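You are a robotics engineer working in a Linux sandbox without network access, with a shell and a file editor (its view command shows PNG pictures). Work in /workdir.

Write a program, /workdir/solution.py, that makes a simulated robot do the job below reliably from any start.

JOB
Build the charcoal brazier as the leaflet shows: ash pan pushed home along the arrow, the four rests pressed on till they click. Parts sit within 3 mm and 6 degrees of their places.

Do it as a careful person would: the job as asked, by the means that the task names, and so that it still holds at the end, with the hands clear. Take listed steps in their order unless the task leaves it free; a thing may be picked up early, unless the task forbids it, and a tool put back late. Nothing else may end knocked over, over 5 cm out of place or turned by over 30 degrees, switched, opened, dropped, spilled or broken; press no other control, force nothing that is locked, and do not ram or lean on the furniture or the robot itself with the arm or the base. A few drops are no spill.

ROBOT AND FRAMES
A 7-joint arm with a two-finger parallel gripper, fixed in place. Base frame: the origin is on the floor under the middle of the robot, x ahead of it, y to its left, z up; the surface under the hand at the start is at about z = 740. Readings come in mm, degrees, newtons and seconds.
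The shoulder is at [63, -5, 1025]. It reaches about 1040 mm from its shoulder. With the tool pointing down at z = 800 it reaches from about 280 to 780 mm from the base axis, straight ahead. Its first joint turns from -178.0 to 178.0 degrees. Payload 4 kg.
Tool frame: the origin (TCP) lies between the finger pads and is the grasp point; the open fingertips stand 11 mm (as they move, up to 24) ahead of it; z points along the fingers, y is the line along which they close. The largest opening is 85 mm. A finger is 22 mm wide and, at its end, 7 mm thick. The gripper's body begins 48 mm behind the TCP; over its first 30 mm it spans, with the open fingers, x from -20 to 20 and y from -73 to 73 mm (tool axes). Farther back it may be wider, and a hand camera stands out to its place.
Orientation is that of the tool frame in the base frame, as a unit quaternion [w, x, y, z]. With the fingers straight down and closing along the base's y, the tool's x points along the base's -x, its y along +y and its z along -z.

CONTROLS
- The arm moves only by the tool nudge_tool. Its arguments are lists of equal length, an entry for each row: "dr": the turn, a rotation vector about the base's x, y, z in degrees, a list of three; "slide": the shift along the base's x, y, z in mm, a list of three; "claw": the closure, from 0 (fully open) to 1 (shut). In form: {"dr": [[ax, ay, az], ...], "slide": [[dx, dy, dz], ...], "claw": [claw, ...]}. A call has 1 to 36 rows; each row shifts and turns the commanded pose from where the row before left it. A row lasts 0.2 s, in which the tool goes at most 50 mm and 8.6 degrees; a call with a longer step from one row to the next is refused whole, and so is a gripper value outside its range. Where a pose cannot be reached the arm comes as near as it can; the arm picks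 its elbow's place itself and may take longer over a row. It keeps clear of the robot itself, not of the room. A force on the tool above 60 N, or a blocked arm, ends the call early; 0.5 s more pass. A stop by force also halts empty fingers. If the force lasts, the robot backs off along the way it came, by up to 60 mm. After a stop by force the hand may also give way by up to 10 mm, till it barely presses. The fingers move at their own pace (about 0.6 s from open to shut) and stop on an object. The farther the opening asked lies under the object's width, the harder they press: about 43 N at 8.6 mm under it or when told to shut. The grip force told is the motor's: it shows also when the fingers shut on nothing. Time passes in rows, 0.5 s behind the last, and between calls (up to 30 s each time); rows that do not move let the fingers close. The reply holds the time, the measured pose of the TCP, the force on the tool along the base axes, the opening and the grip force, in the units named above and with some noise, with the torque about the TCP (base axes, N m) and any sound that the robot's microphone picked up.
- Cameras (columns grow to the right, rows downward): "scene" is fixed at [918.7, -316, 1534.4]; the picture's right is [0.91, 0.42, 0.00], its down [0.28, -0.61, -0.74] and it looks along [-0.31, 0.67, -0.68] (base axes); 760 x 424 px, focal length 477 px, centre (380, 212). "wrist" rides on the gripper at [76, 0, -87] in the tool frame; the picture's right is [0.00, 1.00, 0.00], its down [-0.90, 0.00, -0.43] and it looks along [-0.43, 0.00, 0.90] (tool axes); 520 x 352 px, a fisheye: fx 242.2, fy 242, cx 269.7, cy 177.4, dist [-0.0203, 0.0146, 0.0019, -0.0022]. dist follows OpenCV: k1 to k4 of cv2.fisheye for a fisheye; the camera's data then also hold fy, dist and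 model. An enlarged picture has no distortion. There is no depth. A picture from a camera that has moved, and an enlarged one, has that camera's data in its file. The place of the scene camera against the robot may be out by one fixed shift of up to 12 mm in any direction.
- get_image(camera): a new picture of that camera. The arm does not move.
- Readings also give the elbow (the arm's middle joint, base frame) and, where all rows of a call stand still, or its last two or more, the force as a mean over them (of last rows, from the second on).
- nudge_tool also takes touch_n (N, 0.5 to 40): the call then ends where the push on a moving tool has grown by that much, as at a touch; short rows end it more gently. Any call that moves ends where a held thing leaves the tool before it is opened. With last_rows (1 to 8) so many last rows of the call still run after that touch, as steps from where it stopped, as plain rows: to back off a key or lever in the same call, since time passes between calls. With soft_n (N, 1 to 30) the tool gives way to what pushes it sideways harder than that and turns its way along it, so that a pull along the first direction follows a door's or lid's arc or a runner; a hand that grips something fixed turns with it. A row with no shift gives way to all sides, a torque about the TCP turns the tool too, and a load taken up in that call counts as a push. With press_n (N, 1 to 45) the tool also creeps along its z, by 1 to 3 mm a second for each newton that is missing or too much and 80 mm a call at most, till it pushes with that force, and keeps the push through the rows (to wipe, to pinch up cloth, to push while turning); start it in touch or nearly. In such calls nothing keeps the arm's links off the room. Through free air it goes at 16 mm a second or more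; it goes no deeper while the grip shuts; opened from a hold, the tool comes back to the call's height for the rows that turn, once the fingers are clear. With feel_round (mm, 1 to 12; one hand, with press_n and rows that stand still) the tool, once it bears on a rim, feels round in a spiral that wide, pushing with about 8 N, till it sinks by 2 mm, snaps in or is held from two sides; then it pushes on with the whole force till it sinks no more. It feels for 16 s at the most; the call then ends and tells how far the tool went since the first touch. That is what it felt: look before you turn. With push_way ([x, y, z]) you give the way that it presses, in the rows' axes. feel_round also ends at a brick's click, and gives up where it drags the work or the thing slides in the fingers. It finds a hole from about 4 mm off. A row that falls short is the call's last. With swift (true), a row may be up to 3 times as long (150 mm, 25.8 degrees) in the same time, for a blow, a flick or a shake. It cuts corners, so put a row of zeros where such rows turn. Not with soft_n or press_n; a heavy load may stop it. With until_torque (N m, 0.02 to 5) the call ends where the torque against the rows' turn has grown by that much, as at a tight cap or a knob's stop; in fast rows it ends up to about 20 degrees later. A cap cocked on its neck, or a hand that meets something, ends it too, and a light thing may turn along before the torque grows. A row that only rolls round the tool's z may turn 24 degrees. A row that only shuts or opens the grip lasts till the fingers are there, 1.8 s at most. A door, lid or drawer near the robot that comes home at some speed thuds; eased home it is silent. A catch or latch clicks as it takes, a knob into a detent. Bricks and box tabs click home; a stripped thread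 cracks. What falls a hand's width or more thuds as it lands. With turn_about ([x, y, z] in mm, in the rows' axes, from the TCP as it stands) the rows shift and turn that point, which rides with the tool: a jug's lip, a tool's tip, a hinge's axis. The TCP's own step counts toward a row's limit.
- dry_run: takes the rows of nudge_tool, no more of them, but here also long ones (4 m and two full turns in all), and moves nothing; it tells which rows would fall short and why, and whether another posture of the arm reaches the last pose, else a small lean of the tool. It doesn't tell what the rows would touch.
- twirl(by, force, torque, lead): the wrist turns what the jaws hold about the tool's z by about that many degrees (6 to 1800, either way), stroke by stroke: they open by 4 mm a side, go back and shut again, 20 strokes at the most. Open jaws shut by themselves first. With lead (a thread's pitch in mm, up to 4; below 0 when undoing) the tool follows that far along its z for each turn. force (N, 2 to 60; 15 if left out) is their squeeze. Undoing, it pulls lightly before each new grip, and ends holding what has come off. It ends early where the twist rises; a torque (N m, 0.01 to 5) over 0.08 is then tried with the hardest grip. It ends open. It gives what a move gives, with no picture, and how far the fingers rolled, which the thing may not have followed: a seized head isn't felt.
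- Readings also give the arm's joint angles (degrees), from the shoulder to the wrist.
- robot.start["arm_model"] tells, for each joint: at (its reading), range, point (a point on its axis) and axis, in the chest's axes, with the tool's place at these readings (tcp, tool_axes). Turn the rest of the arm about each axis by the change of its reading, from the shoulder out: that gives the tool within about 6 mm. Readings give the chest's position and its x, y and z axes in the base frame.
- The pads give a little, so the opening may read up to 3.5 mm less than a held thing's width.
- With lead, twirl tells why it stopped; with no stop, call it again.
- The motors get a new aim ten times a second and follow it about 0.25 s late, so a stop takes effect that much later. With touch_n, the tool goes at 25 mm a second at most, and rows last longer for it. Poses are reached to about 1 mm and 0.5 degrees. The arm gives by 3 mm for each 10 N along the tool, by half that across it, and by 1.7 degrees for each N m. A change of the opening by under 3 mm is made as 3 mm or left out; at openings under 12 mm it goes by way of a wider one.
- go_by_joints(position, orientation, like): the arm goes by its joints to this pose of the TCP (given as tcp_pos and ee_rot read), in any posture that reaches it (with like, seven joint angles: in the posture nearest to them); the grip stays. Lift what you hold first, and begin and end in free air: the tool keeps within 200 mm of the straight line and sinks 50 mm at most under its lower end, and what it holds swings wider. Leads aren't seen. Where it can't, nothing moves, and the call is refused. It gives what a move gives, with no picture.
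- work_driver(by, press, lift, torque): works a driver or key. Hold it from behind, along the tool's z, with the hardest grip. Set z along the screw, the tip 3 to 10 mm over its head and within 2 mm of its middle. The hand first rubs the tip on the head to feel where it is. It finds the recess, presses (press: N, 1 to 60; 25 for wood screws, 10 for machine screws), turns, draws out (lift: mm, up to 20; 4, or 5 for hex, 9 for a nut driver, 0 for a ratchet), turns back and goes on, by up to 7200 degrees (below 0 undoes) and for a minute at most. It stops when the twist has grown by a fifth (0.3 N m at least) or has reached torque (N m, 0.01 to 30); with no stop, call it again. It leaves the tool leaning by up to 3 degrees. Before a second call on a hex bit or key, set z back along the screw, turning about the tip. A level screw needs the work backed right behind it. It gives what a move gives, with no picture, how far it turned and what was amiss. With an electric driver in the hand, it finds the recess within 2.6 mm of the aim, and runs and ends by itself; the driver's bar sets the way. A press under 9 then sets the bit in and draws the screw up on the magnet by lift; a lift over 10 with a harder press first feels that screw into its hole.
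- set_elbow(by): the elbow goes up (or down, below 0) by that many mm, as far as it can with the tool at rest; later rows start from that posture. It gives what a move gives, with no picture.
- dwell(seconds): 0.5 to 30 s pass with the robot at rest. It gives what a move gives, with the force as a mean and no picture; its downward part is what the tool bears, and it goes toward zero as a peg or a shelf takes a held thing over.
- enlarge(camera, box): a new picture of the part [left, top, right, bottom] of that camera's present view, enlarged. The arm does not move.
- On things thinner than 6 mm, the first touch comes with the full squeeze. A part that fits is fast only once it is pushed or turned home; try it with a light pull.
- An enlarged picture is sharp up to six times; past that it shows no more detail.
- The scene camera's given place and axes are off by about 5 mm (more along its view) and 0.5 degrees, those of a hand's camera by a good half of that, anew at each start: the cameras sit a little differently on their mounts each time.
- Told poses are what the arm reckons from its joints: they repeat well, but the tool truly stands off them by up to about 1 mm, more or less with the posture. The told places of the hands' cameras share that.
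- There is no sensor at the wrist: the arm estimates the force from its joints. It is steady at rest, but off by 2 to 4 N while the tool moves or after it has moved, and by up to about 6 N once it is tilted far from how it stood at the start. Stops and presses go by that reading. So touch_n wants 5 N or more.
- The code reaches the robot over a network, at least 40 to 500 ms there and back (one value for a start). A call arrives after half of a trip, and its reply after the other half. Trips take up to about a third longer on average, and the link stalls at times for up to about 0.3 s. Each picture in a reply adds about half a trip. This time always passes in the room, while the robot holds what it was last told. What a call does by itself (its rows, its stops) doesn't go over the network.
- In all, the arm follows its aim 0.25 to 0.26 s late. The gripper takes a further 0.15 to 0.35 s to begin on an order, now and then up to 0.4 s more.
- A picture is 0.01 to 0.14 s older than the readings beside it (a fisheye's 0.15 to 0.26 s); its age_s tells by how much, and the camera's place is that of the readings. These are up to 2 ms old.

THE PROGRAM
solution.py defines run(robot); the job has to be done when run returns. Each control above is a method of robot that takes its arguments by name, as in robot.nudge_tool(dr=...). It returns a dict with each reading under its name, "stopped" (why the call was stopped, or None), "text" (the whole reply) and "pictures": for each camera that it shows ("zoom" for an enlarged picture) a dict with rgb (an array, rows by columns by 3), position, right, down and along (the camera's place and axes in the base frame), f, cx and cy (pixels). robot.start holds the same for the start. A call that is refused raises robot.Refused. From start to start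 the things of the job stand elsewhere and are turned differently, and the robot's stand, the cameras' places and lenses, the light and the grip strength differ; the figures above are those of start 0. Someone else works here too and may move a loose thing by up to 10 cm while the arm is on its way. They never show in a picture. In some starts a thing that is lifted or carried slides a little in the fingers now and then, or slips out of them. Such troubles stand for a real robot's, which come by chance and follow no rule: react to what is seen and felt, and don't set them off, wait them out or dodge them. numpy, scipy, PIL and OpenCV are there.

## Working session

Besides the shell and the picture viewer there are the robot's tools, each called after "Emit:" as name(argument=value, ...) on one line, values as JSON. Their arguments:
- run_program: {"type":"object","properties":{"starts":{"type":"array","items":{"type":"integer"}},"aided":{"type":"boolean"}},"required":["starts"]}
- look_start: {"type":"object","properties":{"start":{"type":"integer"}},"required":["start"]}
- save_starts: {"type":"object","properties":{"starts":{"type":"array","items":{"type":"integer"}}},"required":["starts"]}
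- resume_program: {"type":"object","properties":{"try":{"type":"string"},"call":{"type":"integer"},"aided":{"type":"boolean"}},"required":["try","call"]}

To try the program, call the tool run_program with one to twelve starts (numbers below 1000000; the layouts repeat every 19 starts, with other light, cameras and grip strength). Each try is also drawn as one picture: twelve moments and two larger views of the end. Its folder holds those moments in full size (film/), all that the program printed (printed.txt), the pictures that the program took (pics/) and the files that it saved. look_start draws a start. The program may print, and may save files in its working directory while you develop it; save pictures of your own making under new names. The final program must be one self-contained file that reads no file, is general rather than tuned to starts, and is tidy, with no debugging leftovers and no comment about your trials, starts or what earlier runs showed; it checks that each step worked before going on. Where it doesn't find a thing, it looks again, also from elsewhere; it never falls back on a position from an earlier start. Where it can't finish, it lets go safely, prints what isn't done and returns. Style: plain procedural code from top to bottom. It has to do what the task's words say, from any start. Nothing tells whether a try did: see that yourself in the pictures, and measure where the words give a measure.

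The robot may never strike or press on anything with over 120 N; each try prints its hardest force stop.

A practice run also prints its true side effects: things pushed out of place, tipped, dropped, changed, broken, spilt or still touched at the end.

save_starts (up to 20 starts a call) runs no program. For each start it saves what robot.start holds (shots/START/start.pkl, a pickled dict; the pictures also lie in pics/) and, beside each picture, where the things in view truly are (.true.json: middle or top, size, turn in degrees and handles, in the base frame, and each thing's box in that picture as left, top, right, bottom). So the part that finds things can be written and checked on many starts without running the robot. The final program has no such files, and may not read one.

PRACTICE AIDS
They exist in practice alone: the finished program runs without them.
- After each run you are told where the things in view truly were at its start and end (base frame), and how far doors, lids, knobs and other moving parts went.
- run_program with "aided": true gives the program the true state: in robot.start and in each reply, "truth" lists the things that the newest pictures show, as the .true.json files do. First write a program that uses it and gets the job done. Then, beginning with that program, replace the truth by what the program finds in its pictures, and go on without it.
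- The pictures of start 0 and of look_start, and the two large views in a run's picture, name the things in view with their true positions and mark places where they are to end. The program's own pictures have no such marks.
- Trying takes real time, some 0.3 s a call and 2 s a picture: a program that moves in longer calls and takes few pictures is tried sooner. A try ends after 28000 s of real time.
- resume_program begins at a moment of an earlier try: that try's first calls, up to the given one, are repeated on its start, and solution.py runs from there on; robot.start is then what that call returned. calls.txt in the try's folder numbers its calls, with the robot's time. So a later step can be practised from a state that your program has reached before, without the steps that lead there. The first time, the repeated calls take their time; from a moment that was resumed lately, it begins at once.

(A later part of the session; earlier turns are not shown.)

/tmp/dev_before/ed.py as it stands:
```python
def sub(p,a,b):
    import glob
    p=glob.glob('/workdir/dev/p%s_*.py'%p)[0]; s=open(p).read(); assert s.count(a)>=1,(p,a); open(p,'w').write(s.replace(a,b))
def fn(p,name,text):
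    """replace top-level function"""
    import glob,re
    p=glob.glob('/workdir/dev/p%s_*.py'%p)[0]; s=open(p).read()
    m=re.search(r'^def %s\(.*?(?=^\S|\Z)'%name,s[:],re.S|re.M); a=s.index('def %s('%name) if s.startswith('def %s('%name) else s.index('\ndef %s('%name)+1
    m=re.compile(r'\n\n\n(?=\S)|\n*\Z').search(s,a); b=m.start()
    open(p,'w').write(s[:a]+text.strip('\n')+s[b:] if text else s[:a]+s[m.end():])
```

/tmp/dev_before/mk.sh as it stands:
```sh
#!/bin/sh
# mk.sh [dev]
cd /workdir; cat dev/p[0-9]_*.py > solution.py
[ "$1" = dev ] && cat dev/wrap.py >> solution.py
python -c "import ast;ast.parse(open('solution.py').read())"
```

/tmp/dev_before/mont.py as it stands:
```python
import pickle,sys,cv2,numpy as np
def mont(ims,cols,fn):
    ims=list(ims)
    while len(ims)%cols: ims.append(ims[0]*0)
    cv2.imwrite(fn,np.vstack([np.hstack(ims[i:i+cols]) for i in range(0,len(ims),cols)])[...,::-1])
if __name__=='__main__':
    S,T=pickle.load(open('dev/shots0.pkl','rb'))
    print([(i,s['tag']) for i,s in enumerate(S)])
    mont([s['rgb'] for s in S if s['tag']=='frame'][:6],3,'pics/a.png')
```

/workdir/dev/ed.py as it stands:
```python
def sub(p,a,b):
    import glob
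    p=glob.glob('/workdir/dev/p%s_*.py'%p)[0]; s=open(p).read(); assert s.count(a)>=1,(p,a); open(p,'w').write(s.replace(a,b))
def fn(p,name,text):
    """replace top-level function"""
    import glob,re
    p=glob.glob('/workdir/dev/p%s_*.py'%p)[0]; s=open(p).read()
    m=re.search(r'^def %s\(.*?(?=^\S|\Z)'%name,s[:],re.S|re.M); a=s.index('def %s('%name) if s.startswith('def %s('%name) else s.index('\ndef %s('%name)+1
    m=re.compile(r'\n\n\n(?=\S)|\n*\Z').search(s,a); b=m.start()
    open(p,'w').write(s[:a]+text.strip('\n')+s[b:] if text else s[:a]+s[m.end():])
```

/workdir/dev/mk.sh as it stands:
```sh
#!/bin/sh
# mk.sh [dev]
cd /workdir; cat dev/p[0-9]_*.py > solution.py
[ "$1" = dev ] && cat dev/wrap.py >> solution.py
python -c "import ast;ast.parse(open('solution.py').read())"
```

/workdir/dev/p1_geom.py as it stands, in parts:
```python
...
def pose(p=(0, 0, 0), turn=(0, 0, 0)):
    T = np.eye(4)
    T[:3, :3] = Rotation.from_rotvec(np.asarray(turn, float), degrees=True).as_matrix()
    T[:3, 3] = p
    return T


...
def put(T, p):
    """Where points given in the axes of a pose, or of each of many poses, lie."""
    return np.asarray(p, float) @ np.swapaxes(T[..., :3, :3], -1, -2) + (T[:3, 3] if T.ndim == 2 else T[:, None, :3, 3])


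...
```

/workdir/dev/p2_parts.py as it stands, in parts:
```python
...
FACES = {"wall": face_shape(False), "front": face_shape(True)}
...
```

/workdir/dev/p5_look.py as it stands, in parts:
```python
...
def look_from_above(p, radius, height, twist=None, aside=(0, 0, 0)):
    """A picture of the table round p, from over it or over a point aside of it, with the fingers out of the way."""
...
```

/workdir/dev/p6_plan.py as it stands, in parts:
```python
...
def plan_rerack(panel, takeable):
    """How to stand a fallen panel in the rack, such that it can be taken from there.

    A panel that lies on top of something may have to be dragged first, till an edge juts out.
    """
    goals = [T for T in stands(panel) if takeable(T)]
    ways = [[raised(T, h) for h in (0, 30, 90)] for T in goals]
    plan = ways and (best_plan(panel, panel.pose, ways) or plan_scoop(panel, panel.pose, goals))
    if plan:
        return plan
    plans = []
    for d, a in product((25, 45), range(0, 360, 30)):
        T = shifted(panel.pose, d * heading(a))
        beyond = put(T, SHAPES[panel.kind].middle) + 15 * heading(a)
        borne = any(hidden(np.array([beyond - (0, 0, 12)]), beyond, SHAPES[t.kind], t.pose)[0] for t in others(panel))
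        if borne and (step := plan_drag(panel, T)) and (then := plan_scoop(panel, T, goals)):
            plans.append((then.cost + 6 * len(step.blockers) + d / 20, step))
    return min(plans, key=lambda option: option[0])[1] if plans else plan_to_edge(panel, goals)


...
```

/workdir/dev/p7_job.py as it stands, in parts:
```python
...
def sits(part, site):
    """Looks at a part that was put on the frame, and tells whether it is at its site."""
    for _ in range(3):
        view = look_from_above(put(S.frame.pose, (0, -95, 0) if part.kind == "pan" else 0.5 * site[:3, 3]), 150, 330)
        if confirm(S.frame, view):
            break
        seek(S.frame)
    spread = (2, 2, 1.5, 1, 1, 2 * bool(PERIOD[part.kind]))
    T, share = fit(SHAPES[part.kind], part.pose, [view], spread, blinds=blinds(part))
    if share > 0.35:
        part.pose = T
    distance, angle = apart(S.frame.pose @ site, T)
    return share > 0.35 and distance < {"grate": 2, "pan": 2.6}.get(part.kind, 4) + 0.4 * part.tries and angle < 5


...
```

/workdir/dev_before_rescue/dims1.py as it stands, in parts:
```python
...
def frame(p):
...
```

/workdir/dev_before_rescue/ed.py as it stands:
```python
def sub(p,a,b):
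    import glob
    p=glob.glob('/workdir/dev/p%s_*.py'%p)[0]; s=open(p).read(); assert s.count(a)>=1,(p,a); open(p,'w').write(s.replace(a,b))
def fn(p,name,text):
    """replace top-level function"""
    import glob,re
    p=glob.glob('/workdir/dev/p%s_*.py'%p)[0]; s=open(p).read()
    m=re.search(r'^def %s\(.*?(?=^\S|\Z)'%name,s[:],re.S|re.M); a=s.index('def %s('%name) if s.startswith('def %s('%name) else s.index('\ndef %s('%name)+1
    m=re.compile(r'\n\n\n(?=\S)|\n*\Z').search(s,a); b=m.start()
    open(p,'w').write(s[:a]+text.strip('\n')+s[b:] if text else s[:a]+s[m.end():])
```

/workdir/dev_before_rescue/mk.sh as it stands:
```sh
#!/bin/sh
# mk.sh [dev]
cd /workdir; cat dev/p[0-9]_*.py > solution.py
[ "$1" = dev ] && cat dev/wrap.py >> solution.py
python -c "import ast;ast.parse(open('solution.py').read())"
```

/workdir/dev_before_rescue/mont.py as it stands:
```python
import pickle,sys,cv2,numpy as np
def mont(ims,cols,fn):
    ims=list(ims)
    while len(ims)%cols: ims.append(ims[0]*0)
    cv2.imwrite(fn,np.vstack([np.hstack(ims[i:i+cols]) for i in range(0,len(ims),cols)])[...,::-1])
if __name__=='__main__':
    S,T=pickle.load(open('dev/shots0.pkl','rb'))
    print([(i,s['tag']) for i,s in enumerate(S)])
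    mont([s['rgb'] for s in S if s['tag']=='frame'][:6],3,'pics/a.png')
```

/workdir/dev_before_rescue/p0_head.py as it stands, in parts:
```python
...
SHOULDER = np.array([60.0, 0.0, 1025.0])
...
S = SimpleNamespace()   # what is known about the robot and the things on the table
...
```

```bash
cd /workdir; grep -E "shift|settle|close_on|!!|sits|put_in_rack|install" runs/057_start68/log.txt | cut -c1-170 | head -40; echo; grep -E "shift|settle|close_on|!!|put_in_rack" runs/058_start63/log.txt | cut -c1-170; tail -12 runs/058_start63/log.txt | cut -c1-190
```

```text
  264 install ======== front #2
  298   settle front astray pic5 share 0.7 at [593.1 251.8 750.9] err [ 0.1 -0.2 -1.1] yaw -1.2 truetilt 103 esttilt 102.1
  319 shift #23 front drag [76.4 33.8 -0. ] blockers []
  342 install ======== front #30
  379   settle front astray pic12 share 0.82 at [651.1 280.  741.2] err [0.1 0.  0.2] yaw 0.1 truetilt 90 esttilt 89.6
  402 shift #52 front drag [ 53.7 -29.8  -0. ] blockers []
  425 install ======== front #59
  462   settle front astray pic19 share 0.79 at [703.4 251.9 741.3] err [-0.6 -0.1  0.3] yaw -0.2 truetilt 90 esttilt 90.5
  489 shift #81 front drag [89.8 15.9 -0. ] blockers ['pan']
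  522 install ======== front #99
  522 shift #99 front drag [89.8 15.9 -0. ] blockers []
  547 install ======== front #107
  580   settle front astray pic29 share 0.87 at [791.4 268.3 741.7] err [-0.6  0.3  0.7] yaw -0.1 truetilt 90 esttilt 89.3
  598 shift #129 front drag [ -33.8 -177.3   -0. ] blockers ['grate']
  632 install ======== front #147
  632 shift #147 front drag [ -33.8 -177.3   -0. ] blockers []
  660 install ======== front #155
  696   settle front astray pic39 share 0.84 at [760.9  97.1 741.4] err [-0.1  0.1  0.4] yaw -0.2 truetilt 90 esttilt 89.4
  715 shift #177 front drag [ -21.2 -165.1   -0. ] blockers []
  739 install ======== front #184
  776   settle front astray pic46 share 0.85 at [740.8 -62.  741.4] err [-0.2 -0.   0.4] yaw 0.0 truetilt 90 esttilt 89.4
  796 shift #206 front drag [-71.9 -76.6  -0. ] blockers []
  821 install ======== front #213
  857   settle front astray pic53 share 0.82 at [ 673.  -135.3  741.4] err [-0.  -0.3  0.4] yaw -0.2 truetilt 90 esttilt 89.4
  876 shift #235 front scoop 527mm 99deg blockers []
  894   close_on gap 2.0 tool tilt 65 at [74. -0. 45.]
  894 put_in_rack #245
  923 !! put_in_rack #265 the front does not go into the rack
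  923 put_in_rack #265
  948 !! put_in_rack #285 the front does not go into the rack
  948 put_in_rack #285
  972 !! put_in_rack #305 the front does not go into the rack
  972 put_in_rack #305
  997 !! put_in_rack #325 the front does not go into the rack
  997 put_in_rack #325
 1022 !! put_in_rack #345 the front does not go into the rack
 1022 put_in_rack #345
 1049 !! put_in_rack #365 the front does not go into the rack
 1049 put_in_rack #365
 1077 !! put_in_rack #385 the front does not go into the rack

  343   settle wall astray pic5 share 0.98 at [321.9 520.3 744.2] err [0.9 0.3 0.2] yaw 2.2 truetilt 89 esttilt 89.3
  372 shift #23 wall drag [-121.2  128.7   -0. ] blockers []
  448   settle wall astray pic12 share 1.0 at [202.7 650.2 741.3] err [-0.3  0.2  0.3] yaw -0.3 truetilt 90 esttilt 89.9
  470 shift #52 wall drag [-143.3 -107.5   -0. ] blockers ['rest']
  517 shift #72 wall drag [-143.3 -107.5   -0. ] blockers []
  597   settle wall astray pic22 share 0.92 at [ 60.8 546.2 741.3] err [-0.2  0.2  0.3] yaw 0.2 truetilt 90 esttilt 89.6
  620 shift #103 wall drag [-36.7 -38.8  -0. ] blockers []
  689   settle wall astray pic29 share 0.83 at [ 24.6 509.8 741.3] err [-0.4 -0.2  0.3] yaw 0.0 truetilt 90 esttilt 89.6
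  716 shift #133 wall scoop 241mm 90deg blockers []
  737   close_on gap 1.9 tool tilt 65 at [ 0. -0. 96.]
  737 put_in_rack #142
  766     #160 rows 8 tcp [288.3 468.  832.8] F [0.6 0.  0.2] gap 21.9 touch 13.0  
  768   feel short -0.7
  770   grasp wall True gap 1.9 lean 12 j1-az -36 j2.. [ 65 -74  91  58  65  32] F 17
  773   gauge pic35 share [0.98, 0.98] moved [-1.  -0.1  0.1 -0.  -0.1  0. ] err [ 0.2  0.1 -0.3] yaw 0.0 truetilt 180 esttilt 0.1 TRUEoff [-0.9 -0.2 -0.3]
  773 line_up #164
  784   confirm frame True pic36 share [0.68] err [-0.2 -0.  -2. ] yaw 0.6 truetilt 0 esttilt 0.0
  787   gauge pic37 share [0.91, 0.92] moved [-0.9 -0.1 -0.7 -0.  -0.  -0. ] err [0.5 0.3 0.7] yaw -0.4 truetilt 180 esttilt 0.1 TRUEoff [-1.4  0.4 -0.2]
  789     #173 rows 25 tcp [561.9 463.1 852.1] F [-0.8  0.6  0.7] gap 1.9 touch 13.0 stopped in row 25: the force on the tool changed by as much  
  795   feel short 12.2
  803   confirm frame True pic38 share [0.65] err [-0.1  0.4 -2. ] yaw 0.5 truetilt 0 esttilt 0.0
  803   sits True pic38 share [0.94] off [ 0.6 -1.4  0.6  0.6  0.2 -0.1] | err [ -0.5   2.5 -15.4] yaw 0.4 truetilt 180 esttilt 0.6
  803 END
```

```bash
cd /workdir; export OMP_NUM_THREADS=1; python - <<'E'
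import sys; sys.path.insert(0,'dev')
from ed import *
sub(7,'''    for _ in range(3):
        view = look_from_above(put(S.frame.pose, (0, -95, 0) if part.kind == "pan" else 0.5 * site[:3, 3]), 150, 330)
''','''    across = (S.frame.pose @ site)[:3, 1] * (part.kind in FACES)    # a panel's height shows only from the side
    aside = -150 * across * np.sign(across @ (part.pose[:3, 3] - SHOULDER))
    for _ in range(3):
        middle = put(S.frame.pose, (0, -95, 0) if part.kind == "pan" else 0.5 * site[:3, 3])
        view = look_from_above(middle, 150, 330, aside=aside)
''')
sub(6,'product((25, 45), range(0, 360, 30))','product((25, 45, 70), range(0, 360, 30))')
E
rm -f /tmp/flat_*; (timeout 570 python dev/t_flat.py "range(0,16)" 0 > /tmp/m1.txt 2>&1 &  timeout 570 python dev/t_flat.py "range(16,32)" 0 > /tmp/m2.txt 2>&1; wait); cut -c1-220 /tmp/m1.txt /tmp/m2.txt; python -c "
import sys,glob,cv2; sys.path.insert(0,'dev')
from mont import mont
mont([cv2.imread(f)[...,::-1] for f in sorted(glob.glob('/tmp/flat_*.png'))],3,'/tmp/m.png')"
```

```text
0 t69 front 3 at [-109.04  376.58] OK drag121 drag182 drag110 aside-rest drag170 drag99 scoop@-462 cost 2 44s
1 t70 wall 1 at [ 56.94 394.81] OK aside-rest drag172 drag25 aside-grate aside-rest drag189 drag178 scoop@401 cost -1 50s
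2 t71 front 3 at [-70.41  59.51] OK drag45 scoop@-59 cost 2 15s
3 t72 front 3 at [ -8.45 390.49] OK aside-griddle drag182 drag150 drag148 scoop@155 cost 3 36s
4 t73 wall 2 at [ 39.73 475.29] OK aside-bowl drag179 drag182 drag176 aside-rest drag159 scoop@-459 cost -1 63s
5 t74 wall 2 at [105.49 447.43] OK drag136 aside-grate drag184 drag175 drag104 scoop@445 cost 3 47s
6 t75 wall 1 at [158.   312.24] OK drag161 drag149 scoop@201 cost 2 17s
7 t76 front 3 at [245.06 177.27] OK aside-rest drag162 scoop@216 cost 1 19s
8 t77 wall 2 at [-294.21  307.26] OK drag67 aside-rest drag136 drag126 scoop@-330 cost 1 30s
9 t78 wall 1 at [  8.65 352.49] FAIL e fingers can't get hold of it 11s
10 t79 front 3 at [163.61 151.48] OK aside-grate drag185 scoop@354 cost 9 11s
11 t80 wall 0 at [-42.64 414.81] OK aside-bowl drag183 drag168 drag98 drag159 scoop@-414 cost 1 57s
12 t81 wall 1 at [-70.22 114.12] OK drag100 scoop@-121 cost 1 13s
13 t82 front 3 at [170.65 351.09] FAIL drag69 o better place for the griddle e fingers can't get hold of it 29s
14 t83 wall 0 at [ 55.01 260.44] OK aside-bowl drag186 drag127 aside-rest drag178 drag174 scoop@-130 cost 13 45s
15 t84 front 3 at [ 41.7 180.2] OK aside-rest drag165 scoop@8 cost 1 16s
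16 104 wall 2 at [234.03 276.32] FAIL o better place for the griddle e fingers can't get hold of it 23s
17 105 wall 2 at [  5.94 233.83] OK aside-pan drag183 drag155 aside-griddle drag179 drag178 drag161 scoop@571 cost 1 61s
18 106 front 3 at [279.33 333.36] OK drag39 aside-grate drag180 aside-pan drag188 drag73 scoop@514 cost -0 82s
19 107 wall 2 at [-77.92 366.46] OK drag176 drag184 drag106 aside-rest aside-rest drag176 drag77 scoop@-492 cost -1 53s
20 t90 front 3 at [-67.78  78.8 ] OK drag85 scoop@-25 cost 2 12s
21 t91 wall 1 at [-222.53  293.51] OK aside-bowl drag169 aside-rest drag127 drag75 aside-rest aside-rest drag125 scoop@-530 cost 1 92s
22 t93 front 3 at [ 80.12 462.39] OK drag161 aside-grate drag180 aside-rest drag181 scoop@309 cost 14 56s
23 t95 wall 0 at [-16.18 171.84] OK aside-pan drag157 scoop@38 cost -0 27s
24 108 wall 1 at [101.25 363.79] FAIL e fingers can't get hold of it 6s
25 109 wall 2 at [-87.08 319.95] OK drag106 aside-rest drag176 drag178 drag147 scoop@-551 cost 1 67s
```

View /tmp/m.png

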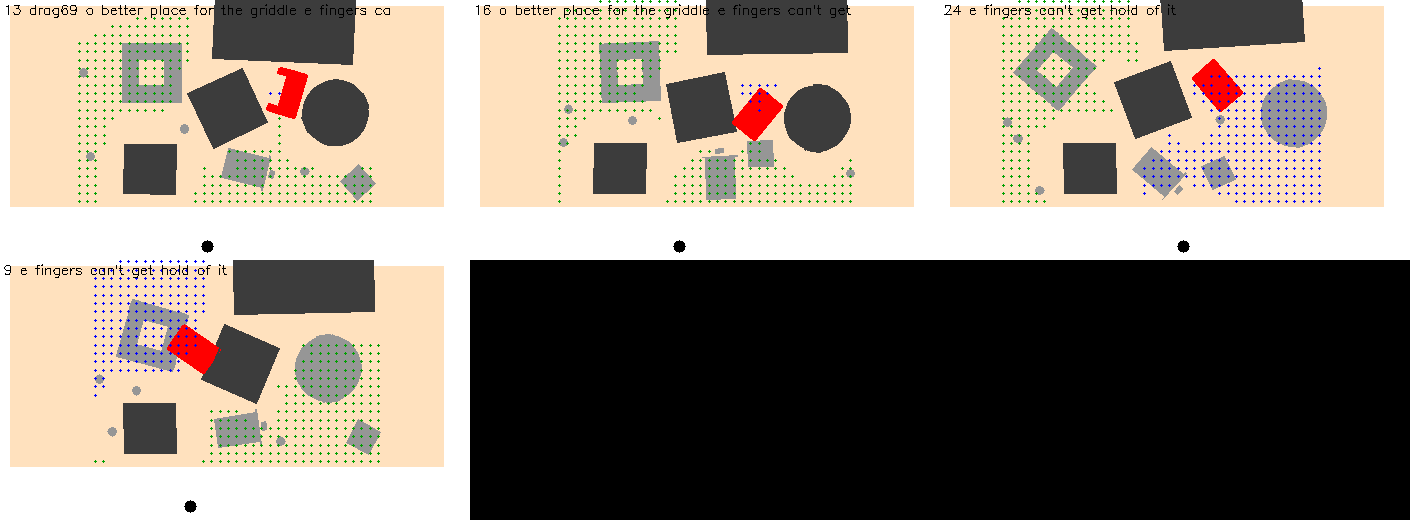

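```bash
cd /workdir; export OMP_NUM_THREADS=1; (timeout 550 python dev/mock.py "range(0,10)" > /tmp/m1.txt 2>&1 &  timeout 550 python dev/mock.py "range(10,19)" > /tmp/m2.txt 2>&1; wait); cat /tmp/m1.txt /tmp/m2.txt | grep -v "^The brazier is built" | sed -E "s/\('bowl', 'hand-bowl'\): 1,? ?//; s/\('griddle', 'hand-griddle'\): 4//; s/ (wall|fron|rest|grat|grid|bowl|pan)(\/[0-9]+)?//g" | cut -c1-200; dev/mk.sh dev
```

```text
L 0 robot 456s calls 236 pics 87 cpu 22s [slide frame 25 30°] fram {('wall', 'hand-griddle'): 4, }
L 1 robot 454s calls 237 pics 86 cpu 5s [slide frame 25 30°] fram/12 [slide 0 45°] {}
L 2 robot 412s calls 208 pics 80 cpu 3s {}
L 3 robot 448s calls 236 pics 86 cpu 8s [slide frame 50 45°] fram/24 [slide 25 0°] {}
L 4 robot 440s calls 224 pics 83 cpu 11s [slide frame 50 45°] fram/12 {}
L 5 robot 420s calls 220 pics 83 cpu 3s [slide 25 0°] {}
L 6 robot 427s calls 222 pics 83 cpu 7s [slide frame 25 30°] fram {('-', 'j7'): 1, }
L 7 robot 425s calls 221 pics 83 cpu 5s [slide frame 50 0°] fram {}
L 8 robot 428s calls 225 pics 85 cpu 6s {}
L 9 robot 453s calls 236 pics 88 cpu 6s [carry 25 0°] [carry 25 45°] {}
L 10 robot 461s calls 237 pics 87 cpu 28s [slide frame 100 0°] fram/12 {}
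L 11 robot 461s calls 240 pics 87 cpu 30s [slide frame 75 45°] fram {('wall', 'hand-pan'): 7, }
L 12 robot 495s calls 258 pics 91 cpu 19s [slide frame 125 60°] fram/12 [slide 100 0°] {}
L 13 robot 417s calls 222 pics 84 cpu 5s [carry 0 45°] {}
L 14 robot 466s calls 240 pics 87 cpu 32s [slide frame 125 30°] fram {('-', 'j7'): 1, }
L 15 robot 456s calls 237 pics 87 cpu 39s [slide frame 50 30°] fram/12 {('wall', 'hand-griddle'): 4, }
L 16 robot 430s calls 222 pics 83 cpu 3s [slide frame 25 30°] fram/12 {}
L 17 robot 478s calls 254 pics 91 cpu 27s [slide frame 50 45°] fram {}
L 18 robot 399s calls 208 pics 80 cpu 3s {}
```

Emit:
run_program(starts=[116,117,118,119,120,121,122,123])

```text
start 116: the program ran to its end; ended at 618 s after 372 calls; force stops 0; side effects: none; picture: runs/059_start116/film.png
truly, at the start (base frame, mm): brazier frame middle [573.0, 303.0, 803.0], turned 22.0 degrees; brazier front middle [200.0, 313.0, 793.0], turned -45.0 degrees; brazier wall middle [228.0, 342.0, 793.0], turned -45.0 degrees; brazier wall middle [259.0, 373.0, 793.0], turned -45.0 degrees; brazier wall middle [287.0, 401.0, 793.0], turned -45.0 degrees; ash pan middle [436.0, 161.0, 757.0], turned 53.0 degrees; fire bowl middle [446.0, 548.0, 775.0], turned 119.0 degrees; fire grate middle [680.0, -112.0, 756.0], turned 18.0 degrees; round griddle middle [750.0, 106.0, 760.0], turned 51.0 degrees; griddle rest middle [295.0, 465.0, 755.0], turned 132.0 degrees; griddle rest middle [157.0, 429.0, 755.0], turned 122.0 degrees; griddle rest middle [242.0, 569.0, 755.0], turned -110.0 degrees; griddle rest middle [495.0, 52.0, 755.0], turned -125.0 degrees
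truly, at the end (base frame, mm): brazier frame middle [573.0, 303.0, 803.0], turned 22.0 degrees; brazier front middle [600.0, 233.0, 803.0], turned -158.0 degrees; ash pan middle [583.0, 279.0, 775.0], turned 22.0 degrees; fire bowl middle [573.0, 302.0, 836.0], turned 22.0 degrees; round griddle middle [573.0, 301.0, 894.0], turned 22.0 degrees; griddle rest middle [614.0, 400.0, 868.0], turned 126.0 degrees; griddle rest middle [670.0, 261.0, 868.0], turned 97.0 degrees; griddle rest middle [475.0, 345.0, 868.0], turned -112.0 degrees; griddle rest middle [531.0, 205.0, 868.0], turned -134.0 degrees; charcoal brazier leaflet middle [882.0, 342.0, 873.0], turned -44.0 degrees
The brazier is built.

start 117: the program ran to its end; ended at 751 s after 428 calls; force stops 0; side effects: none; picture: runs/059_start117/film.png
truly, at the start (base frame, mm): brazier frame middle [542.0, 452.0, 803.0], turned -62.0 degrees; brazier front middle [200.0, 455.0, 793.0], turned -45.0 degrees; brazier wall middle [228.0, 483.0, 793.0], turned -45.0 degrees; brazier wall middle [259.0, 514.0, 793.0], turned -45.0 degrees; brazier wall middle [287.0, 542.0, 793.0], turned -45.0 degrees; ash pan middle [372.0, 308.0, 757.0], turned -104.0 degrees; fire bowl middle [470.0, 704.0, 775.0], turned 47.0 degrees; fire grate middle [575.0, 121.0, 756.0], turned 54.0 degrees; round griddle middle [744.0, 255.0, 760.0], turned -151.0 degrees; griddle rest middle [357.0, 564.0, 755.0], turned 38.0 degrees; griddle rest middle [86.0, 639.0, 755.0], turned 154.0 degrees; griddle rest middle [309.0, 424.0, 755.0], turned 78.0 degrees; griddle rest middle [788.0, 75.0, 755.0], turned -135.0 degrees
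truly, at the end (base frame, mm): brazier frame middle [488.0, 437.0, 803.0], turned -22.0 degrees; brazier wall middle [419.0, 464.0, 803.0], turned -112.0 degrees; ash pan middle [480.0, 412.0, 775.0], turned -22.0 degrees; fire bowl middle [489.0, 436.0, 836.0], turned -22.0 degrees; round griddle middle [489.0, 437.0, 894.0], turned 158.0 degrees; griddle rest middle [586.0, 480.0, 868.0], turned 54.0 degrees; griddle rest middle [446.0, 535.0, 868.0], turned 162.0 degrees; griddle rest middle [530.0, 340.0, 868.0], turned 57.0 degrees; griddle rest middle [391.0, 395.0, 868.0], turned -126.0 degrees; charcoal brazier leaflet middle [851.0, 506.0, 873.0], turned -46.0 degrees
The brazier is built.

start 118: the program ran to its end; ended at 601 s after 393 calls; force stops 0; side effects: none; picture: runs/059_start118/film.png
truly, at the start (base frame, mm): brazier frame middle [540.0, 381.0, 803.0], turned 49.0 degrees; brazier front middle [200.0, 384.0, 793.0], turned -45.0 degrees; brazier wall middle [228.0, 412.0, 793.0], turned -45.0 degrees; brazier wall middle [259.0, 443.0, 793.0], turned -45.0 degrees; brazier wall middle [287.0, 472.0, 793.0], turned -45.0 degrees; ash pan middle [427.0, 224.0, 757.0], turned 137.0 degrees; fire bowl middle [469.0, 655.0, 775.0], turned -115.0 degrees; fire grate middle [547.0, 86.0, 756.0], turned -1.0 degrees; round griddle middle [776.0, 133.0, 760.0], turned -137.0 degrees; griddle rest middle [362.0, 302.0, 755.0], turned -127.0 degrees; griddle rest middle [131.0, 476.0, 755.0], turned -144.0 degrees; griddle rest middle [71.0, 662.0, 755.0], turned 82.0 degrees; griddle rest middle [716.0, -37.0, 755.0], turned 88.0 degrees
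truly, at the end (base frame, mm): brazier frame middle [554.0, 432.0, 803.0], turned 6.0 degrees; brazier wall middle [479.0, 425.0, 803.0], turned -84.0 degrees; fire bowl middle [554.0, 433.0, 836.0], turned -174.0 degrees; round griddle middle [555.0, 433.0, 894.0], turned -174.0 degrees; griddle rest middle [621.0, 515.0, 868.0], turned -123.0 degrees; griddle rest middle [637.0, 366.0, 868.0], turned 164.0 degrees; griddle rest middle [472.0, 499.0, 868.0], turned 87.0 degrees; griddle rest middle [487.0, 350.0, 868.0], turned 96.0 degrees; charcoal brazier leaflet middle [965.0, 395.0, 873.0], turned -45.0 degrees
The brazier is built.

start 119: the program ran to its end; ended at 760 s after 446 calls; force stops 0; side effects: none; picture: runs/059_start119/film.png
truly, at the start (base frame, mm): brazier frame middle [665.0, 15.0, 803.0], turned -101.0 degrees; brazier front middle [413.0, 280.0, 793.0], turned -90.0 degrees; brazier wall middle [453.0, 280.0, 793.0], turned -90.0 degrees; brazier wall middle [497.0, 280.0, 793.0], turned -90.0 degrees; brazier wall middle [537.0, 280.0, 793.0], turned -90.0 degrees; ash pan middle [459.0, -98.0, 757.0], turned -15.0 degrees; fire bowl middle [839.0, 336.0, 775.0], turned -178.0 degrees; fire grate middle [469.0, -302.0, 756.0], turned -87.0 degrees; round griddle middle [650.0, -367.0, 760.0], turned -169.0 degrees; griddle rest middle [427.0, 446.0, 755.0], turned 102.0 degrees; griddle rest middle [495.0, 474.0, 755.0], turned 152.0 degrees; griddle rest middle [633.0, 197.0, 755.0], turned -49.0 degrees; griddle rest middle [408.0, -434.0, 755.0], turned 88.0 degrees
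truly, at the end (base frame, mm): brazier frame middle [649.0, 95.0, 803.0], turned -112.0 degrees; brazier front middle [580.0, 123.0, 803.0], turned -112.0 degrees; brazier wall middle [676.0, 166.0, 803.0], turned 158.0 degrees; ash pan middle [623.0, 106.0, 775.0], turned -111.0 degrees; fire bowl middle [650.0, 96.0, 836.0], turned 68.0 degrees; round griddle middle [651.0, 95.0, 894.0], turned -112.0 degrees; griddle rest middle [607.0, 193.0, 868.0], turned 80.0 degrees; griddle rest middle [746.0, 138.0, 868.0], turned 130.0 degrees; griddle rest middle [691.0, -2.0, 868.0], turned -72.0 degrees; griddle rest middle [552.0, 53.0, 868.0], turned 64.0 degrees; charcoal brazier leaflet middle [932.0, -164.0, 873.0], turned -94.0 degrees
Trying again: the frame can't be made out
The brazier is built.

start 120: the program ran to its end; ended at 730 s after 459 calls; force stops 0; side effects: none; picture: runs/059_start120/film.png
truly, at the start (base frame, mm): brazier frame middle [582.0, 363.0, 803.0], turned -49.0 degrees; brazier front middle [200.0, 384.0, 793.0], turned -45.0 degrees; brazier wall middle [228.0, 412.0, 793.0], turned -45.0 degrees; brazier wall middle [259.0, 443.0, 793.0], turned -45.0 degrees; brazier wall middle [287.0, 472.0, 793.0], turned -45.0 degrees; ash pan middle [456.0, 216.0, 757.0], turned 32.0 degrees; fire bowl middle [451.0, 628.0, 775.0], turned 135.0 degrees; fire grate middle [655.0, -41.0, 756.0], turned 178.0 degrees; round griddle middle [755.0, 154.0, 760.0], turned -22.0 degrees; griddle rest middle [438.0, 405.0, 755.0], turned -111.0 degrees; griddle rest middle [307.0, 772.0, 755.0], turned -74.0 degrees; griddle rest middle [145.0, 579.0, 755.0], turned 147.0 degrees; griddle rest middle [565.0, 95.0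, 755.0], turned -79.0 degrees
truly, at the end (base frame, mm): brazier frame middle [539.0, 391.0, 803.0], turned -19.0 degrees; brazier front middle [514.0, 321.0, 803.0], turned 161.0 degrees; brazier wall middle [610.0, 368.0, 803.0], turned -109.0 degrees; ash pan middle [532.0, 366.0, 775.0], turned -19.0 degrees; fire bowl middle [539.0, 393.0, 836.0], turned 161.0 degrees; round griddle middle [540.0, 394.0, 894.0], turned -19.0 degrees; griddle rest middle [443.0, 345.0, 868.0], turned -153.0 degrees; griddle rest middle [585.0, 296.0, 868.0], turned -56.0 degrees; griddle rest middle [493.0, 487.0, 868.0], turned 157.0 degrees; griddle rest middle [635.0, 437.0, 868.0], turned -67.0 degrees; charcoal brazier leaflet middle [824.0, 439.0, 873.0], turned -47.0 degrees
Trying again: the grate has left the fingers
The brazier is built.

start 121: the program ran to its end; ended at 1073 s after 574 calls; force stops 0; side effects: none; picture: runs/059_start121/film.png
truly, at the start (base frame, mm): brazier frame middle [507.0, 187.0, 803.0], turned 131.0 degrees; brazier front middle [271.0, 243.0, 793.0], turned -45.0 degrees; brazier wall middle [299.0, 271.0, 793.0], turned -45.0 degrees; brazier wall middle [330.0, 302.0, 793.0], turned -45.0 degrees; brazier wall middle [358.0, 330.0, 793.0], turned -45.0 degrees; ash pan middle [660.0, 42.0, 757.0], turned -46.0 degrees; fire bowl middle [547.0, 457.0, 775.0], turned -44.0 degrees; fire grate middle [773.0, -245.0, 756.0], turned 50.0 degrees; round griddle middle [869.0, -96.0, 760.0], turned -52.0 degrees; griddle rest middle [395.0, 479.0, 755.0], turned -150.0 degrees; griddle rest middle [361.0, 398.0, 755.0], turned 54.0 degrees; griddle rest middle [306.0, 472.0, 755.0], turned -26.0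 degrees; griddle rest middle [689.0, -62.0, 755.0], turned 59.0 degrees
truly, at the end (base frame, mm): brazier frame middle [477.0, 153.0, 803.0], turned 134.0 degrees; brazier wall middle [529.0, 99.0, 803.0], turned -136.0 degrees; brazier wall middle [424.0, 101.0, 803.0], turned -46.0 degrees; fire bowl middle [477.0, 154.0, 836.0], turned -46.0 degrees; round griddle middle [477.0, 155.0, 894.0], turned -46.0 degrees; griddle rest middle [480.0, 259.0, 868.0], turned -100.0 degrees; griddle rest middle [475.0, 47.0, 868.0], turned -58.0 degrees; griddle rest middle [583.0, 150.0, 868.0], turned -41.0 degrees; griddle rest middle [371.0, 156.0, 868.0], turned 74.0 degrees
Trying again: the bowl has slid too far in the fingers
Trying again: the grate has left the fingers
Trying again: the rest has left the fingers
Trying again: the rest has left the fingers
The brazier is built.

start 122: the program ran to its end; ended at 785 s after 513 calls; force stops 0; side effects: none; picture: runs/059_start122/film.png
truly, at the start (base frame, mm): brazier frame middle [514.0, 303.0, 803.0], turned -40.0 degrees; brazier front middle [200.0, 313.0, 793.0], turned -45.0 degrees; brazier wall middle [228.0, 342.0, 793.0], turned -45.0 degrees; brazier wall middle [259.0, 373.0, 793.0], turned -45.0 degrees; brazier wall middle [287.0, 401.0, 793.0], turned -45.0 degrees; ash pan middle [545.0, 66.0, 757.0], turned -42.0 degrees; fire bowl middle [378.0, 576.0, 775.0], turned 38.0 degrees; fire grate middle [606.0, -47.0, 756.0], turned -61.0 degrees; round griddle middle [801.0, 14.0, 760.0], turned 145.0 degrees; griddle rest middle [450.0, 463.0, 755.0], turned -36.0 degrees; griddle rest middle [418.0, 176.0, 755.0], turned -67.0 degrees; griddle rest middle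 [113.0, 537.0, 755.0], turned 126.0 degrees; griddle rest middle [647.0, -150.0, 755.0], turned 141.0 degrees
truly, at the end (base frame, mm): brazier frame middle [514.0, 303.0, 803.0], turned -40.0 degrees; brazier wall middle [457.0, 352.0, 803.0], turned -130.0 degrees; ash pan middle [497.0, 283.0, 775.0], turned -40.0 degrees; fire bowl middle [514.0, 303.0, 836.0], turned -40.0 degrees; round griddle middle [513.0, 304.0, 894.0], turned 140.0 degrees; griddle rest middle [409.0, 294.0, 868.0], turned -45.0 degrees; griddle rest middle [523.0, 197.0, 868.0], turned -78.0 degrees; griddle rest middle [620.0, 312.0, 868.0], turned 33.0 degrees; griddle rest middle [505.0, 409.0, 868.0], turned 129.0 degrees; charcoal brazier leaflet middle [866.0, 331.0, 873.0], turned -52.0 degrees
Trying again: the bowl has slid too far in the fingers
Trying again: the grate has left the fingers
Trying again: the rest has left the fingers
The brazier is built.

start 123: the program ran to its end; ended at 647 s after 405 calls; force stops 0; side effects: none; picture: runs/059_start123/film.png
truly, at the start (base frame, mm): brazier frame middle [610.0, -63.0, 803.0], turned -79.0 degrees; brazier front middle [363.0, 180.0, 793.0], turned -90.0 degrees; brazier wall middle [403.0, 180.0, 793.0], turned -90.0 degrees; brazier wall middle [447.0, 180.0, 793.0], turned -90.0 degrees; brazier wall middle [487.0, 180.0, 793.0], turned -90.0 degrees; ash pan middle [408.0, -121.0, 757.0], turned 92.0 degrees; fire bowl middle [716.0, 150.0, 775.0], turned 3.0 degrees; fire grate middle [472.0, -246.0, 756.0], turned -89.0 degrees; round griddle middle [579.0, -414.0, 760.0], turned 173.0 degrees; griddle rest middle [604.0, 335.0, 755.0], turned -41.0 degrees; griddle rest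 middle [570.0, 143.0, 755.0], turned 32.0 degrees; griddle rest middle [503.0, 349.0, 755.0], turned -125.0 degrees; griddle rest middle [412.0, -514.0, 755.0], turned 155.0 degrees
truly, at the end (base frame, mm): brazier frame middle [610.0, -63.0, 803.0], turned -79.0 degrees; brazier front middle [536.0, -78.0, 803.0], turned 101.0 degrees; brazier wall middle [595.0, 10.0, 803.0], turned -169.0 degrees; ash pan middle [584.0, -70.0, 775.0], turned -79.0 degrees; fire bowl middle [611.0, -64.0, 836.0], turned -79.0 degrees; round griddle middle [612.0, -63.0, 894.0], turned -79.0 degrees; griddle rest middle [521.0, -5.0, 868.0], turned -29.0 degrees; griddle rest middle [698.0, -122.0, 868.0], turned 42.0 degrees; griddle rest middle [551.0, -152.0, 868.0], turned -113.0 degrees; griddle rest middle [668.0, 25.0, 868.0], turned 169.0 degrees; charcoal brazier leaflet middle [869.0, -291.0, 873.0], turned -89.0 degrees
The brazier is built.
```

```bash
cd /workdir; wc -l dev/p*.py; ls runs | tail -5
```

```text
   37 dev/p0_head.py
  209 dev/p1_geom.py
  305 dev/p2_parts.py
  313 dev/p3_vision.py
  222 dev/p4_motion.py
  295 dev/p5_look.py
  295 dev/p6_plan.py
  428 dev/p7_job.py
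 2104 total
059_start119
059_start120
059_start121
059_start122
059_start123
```

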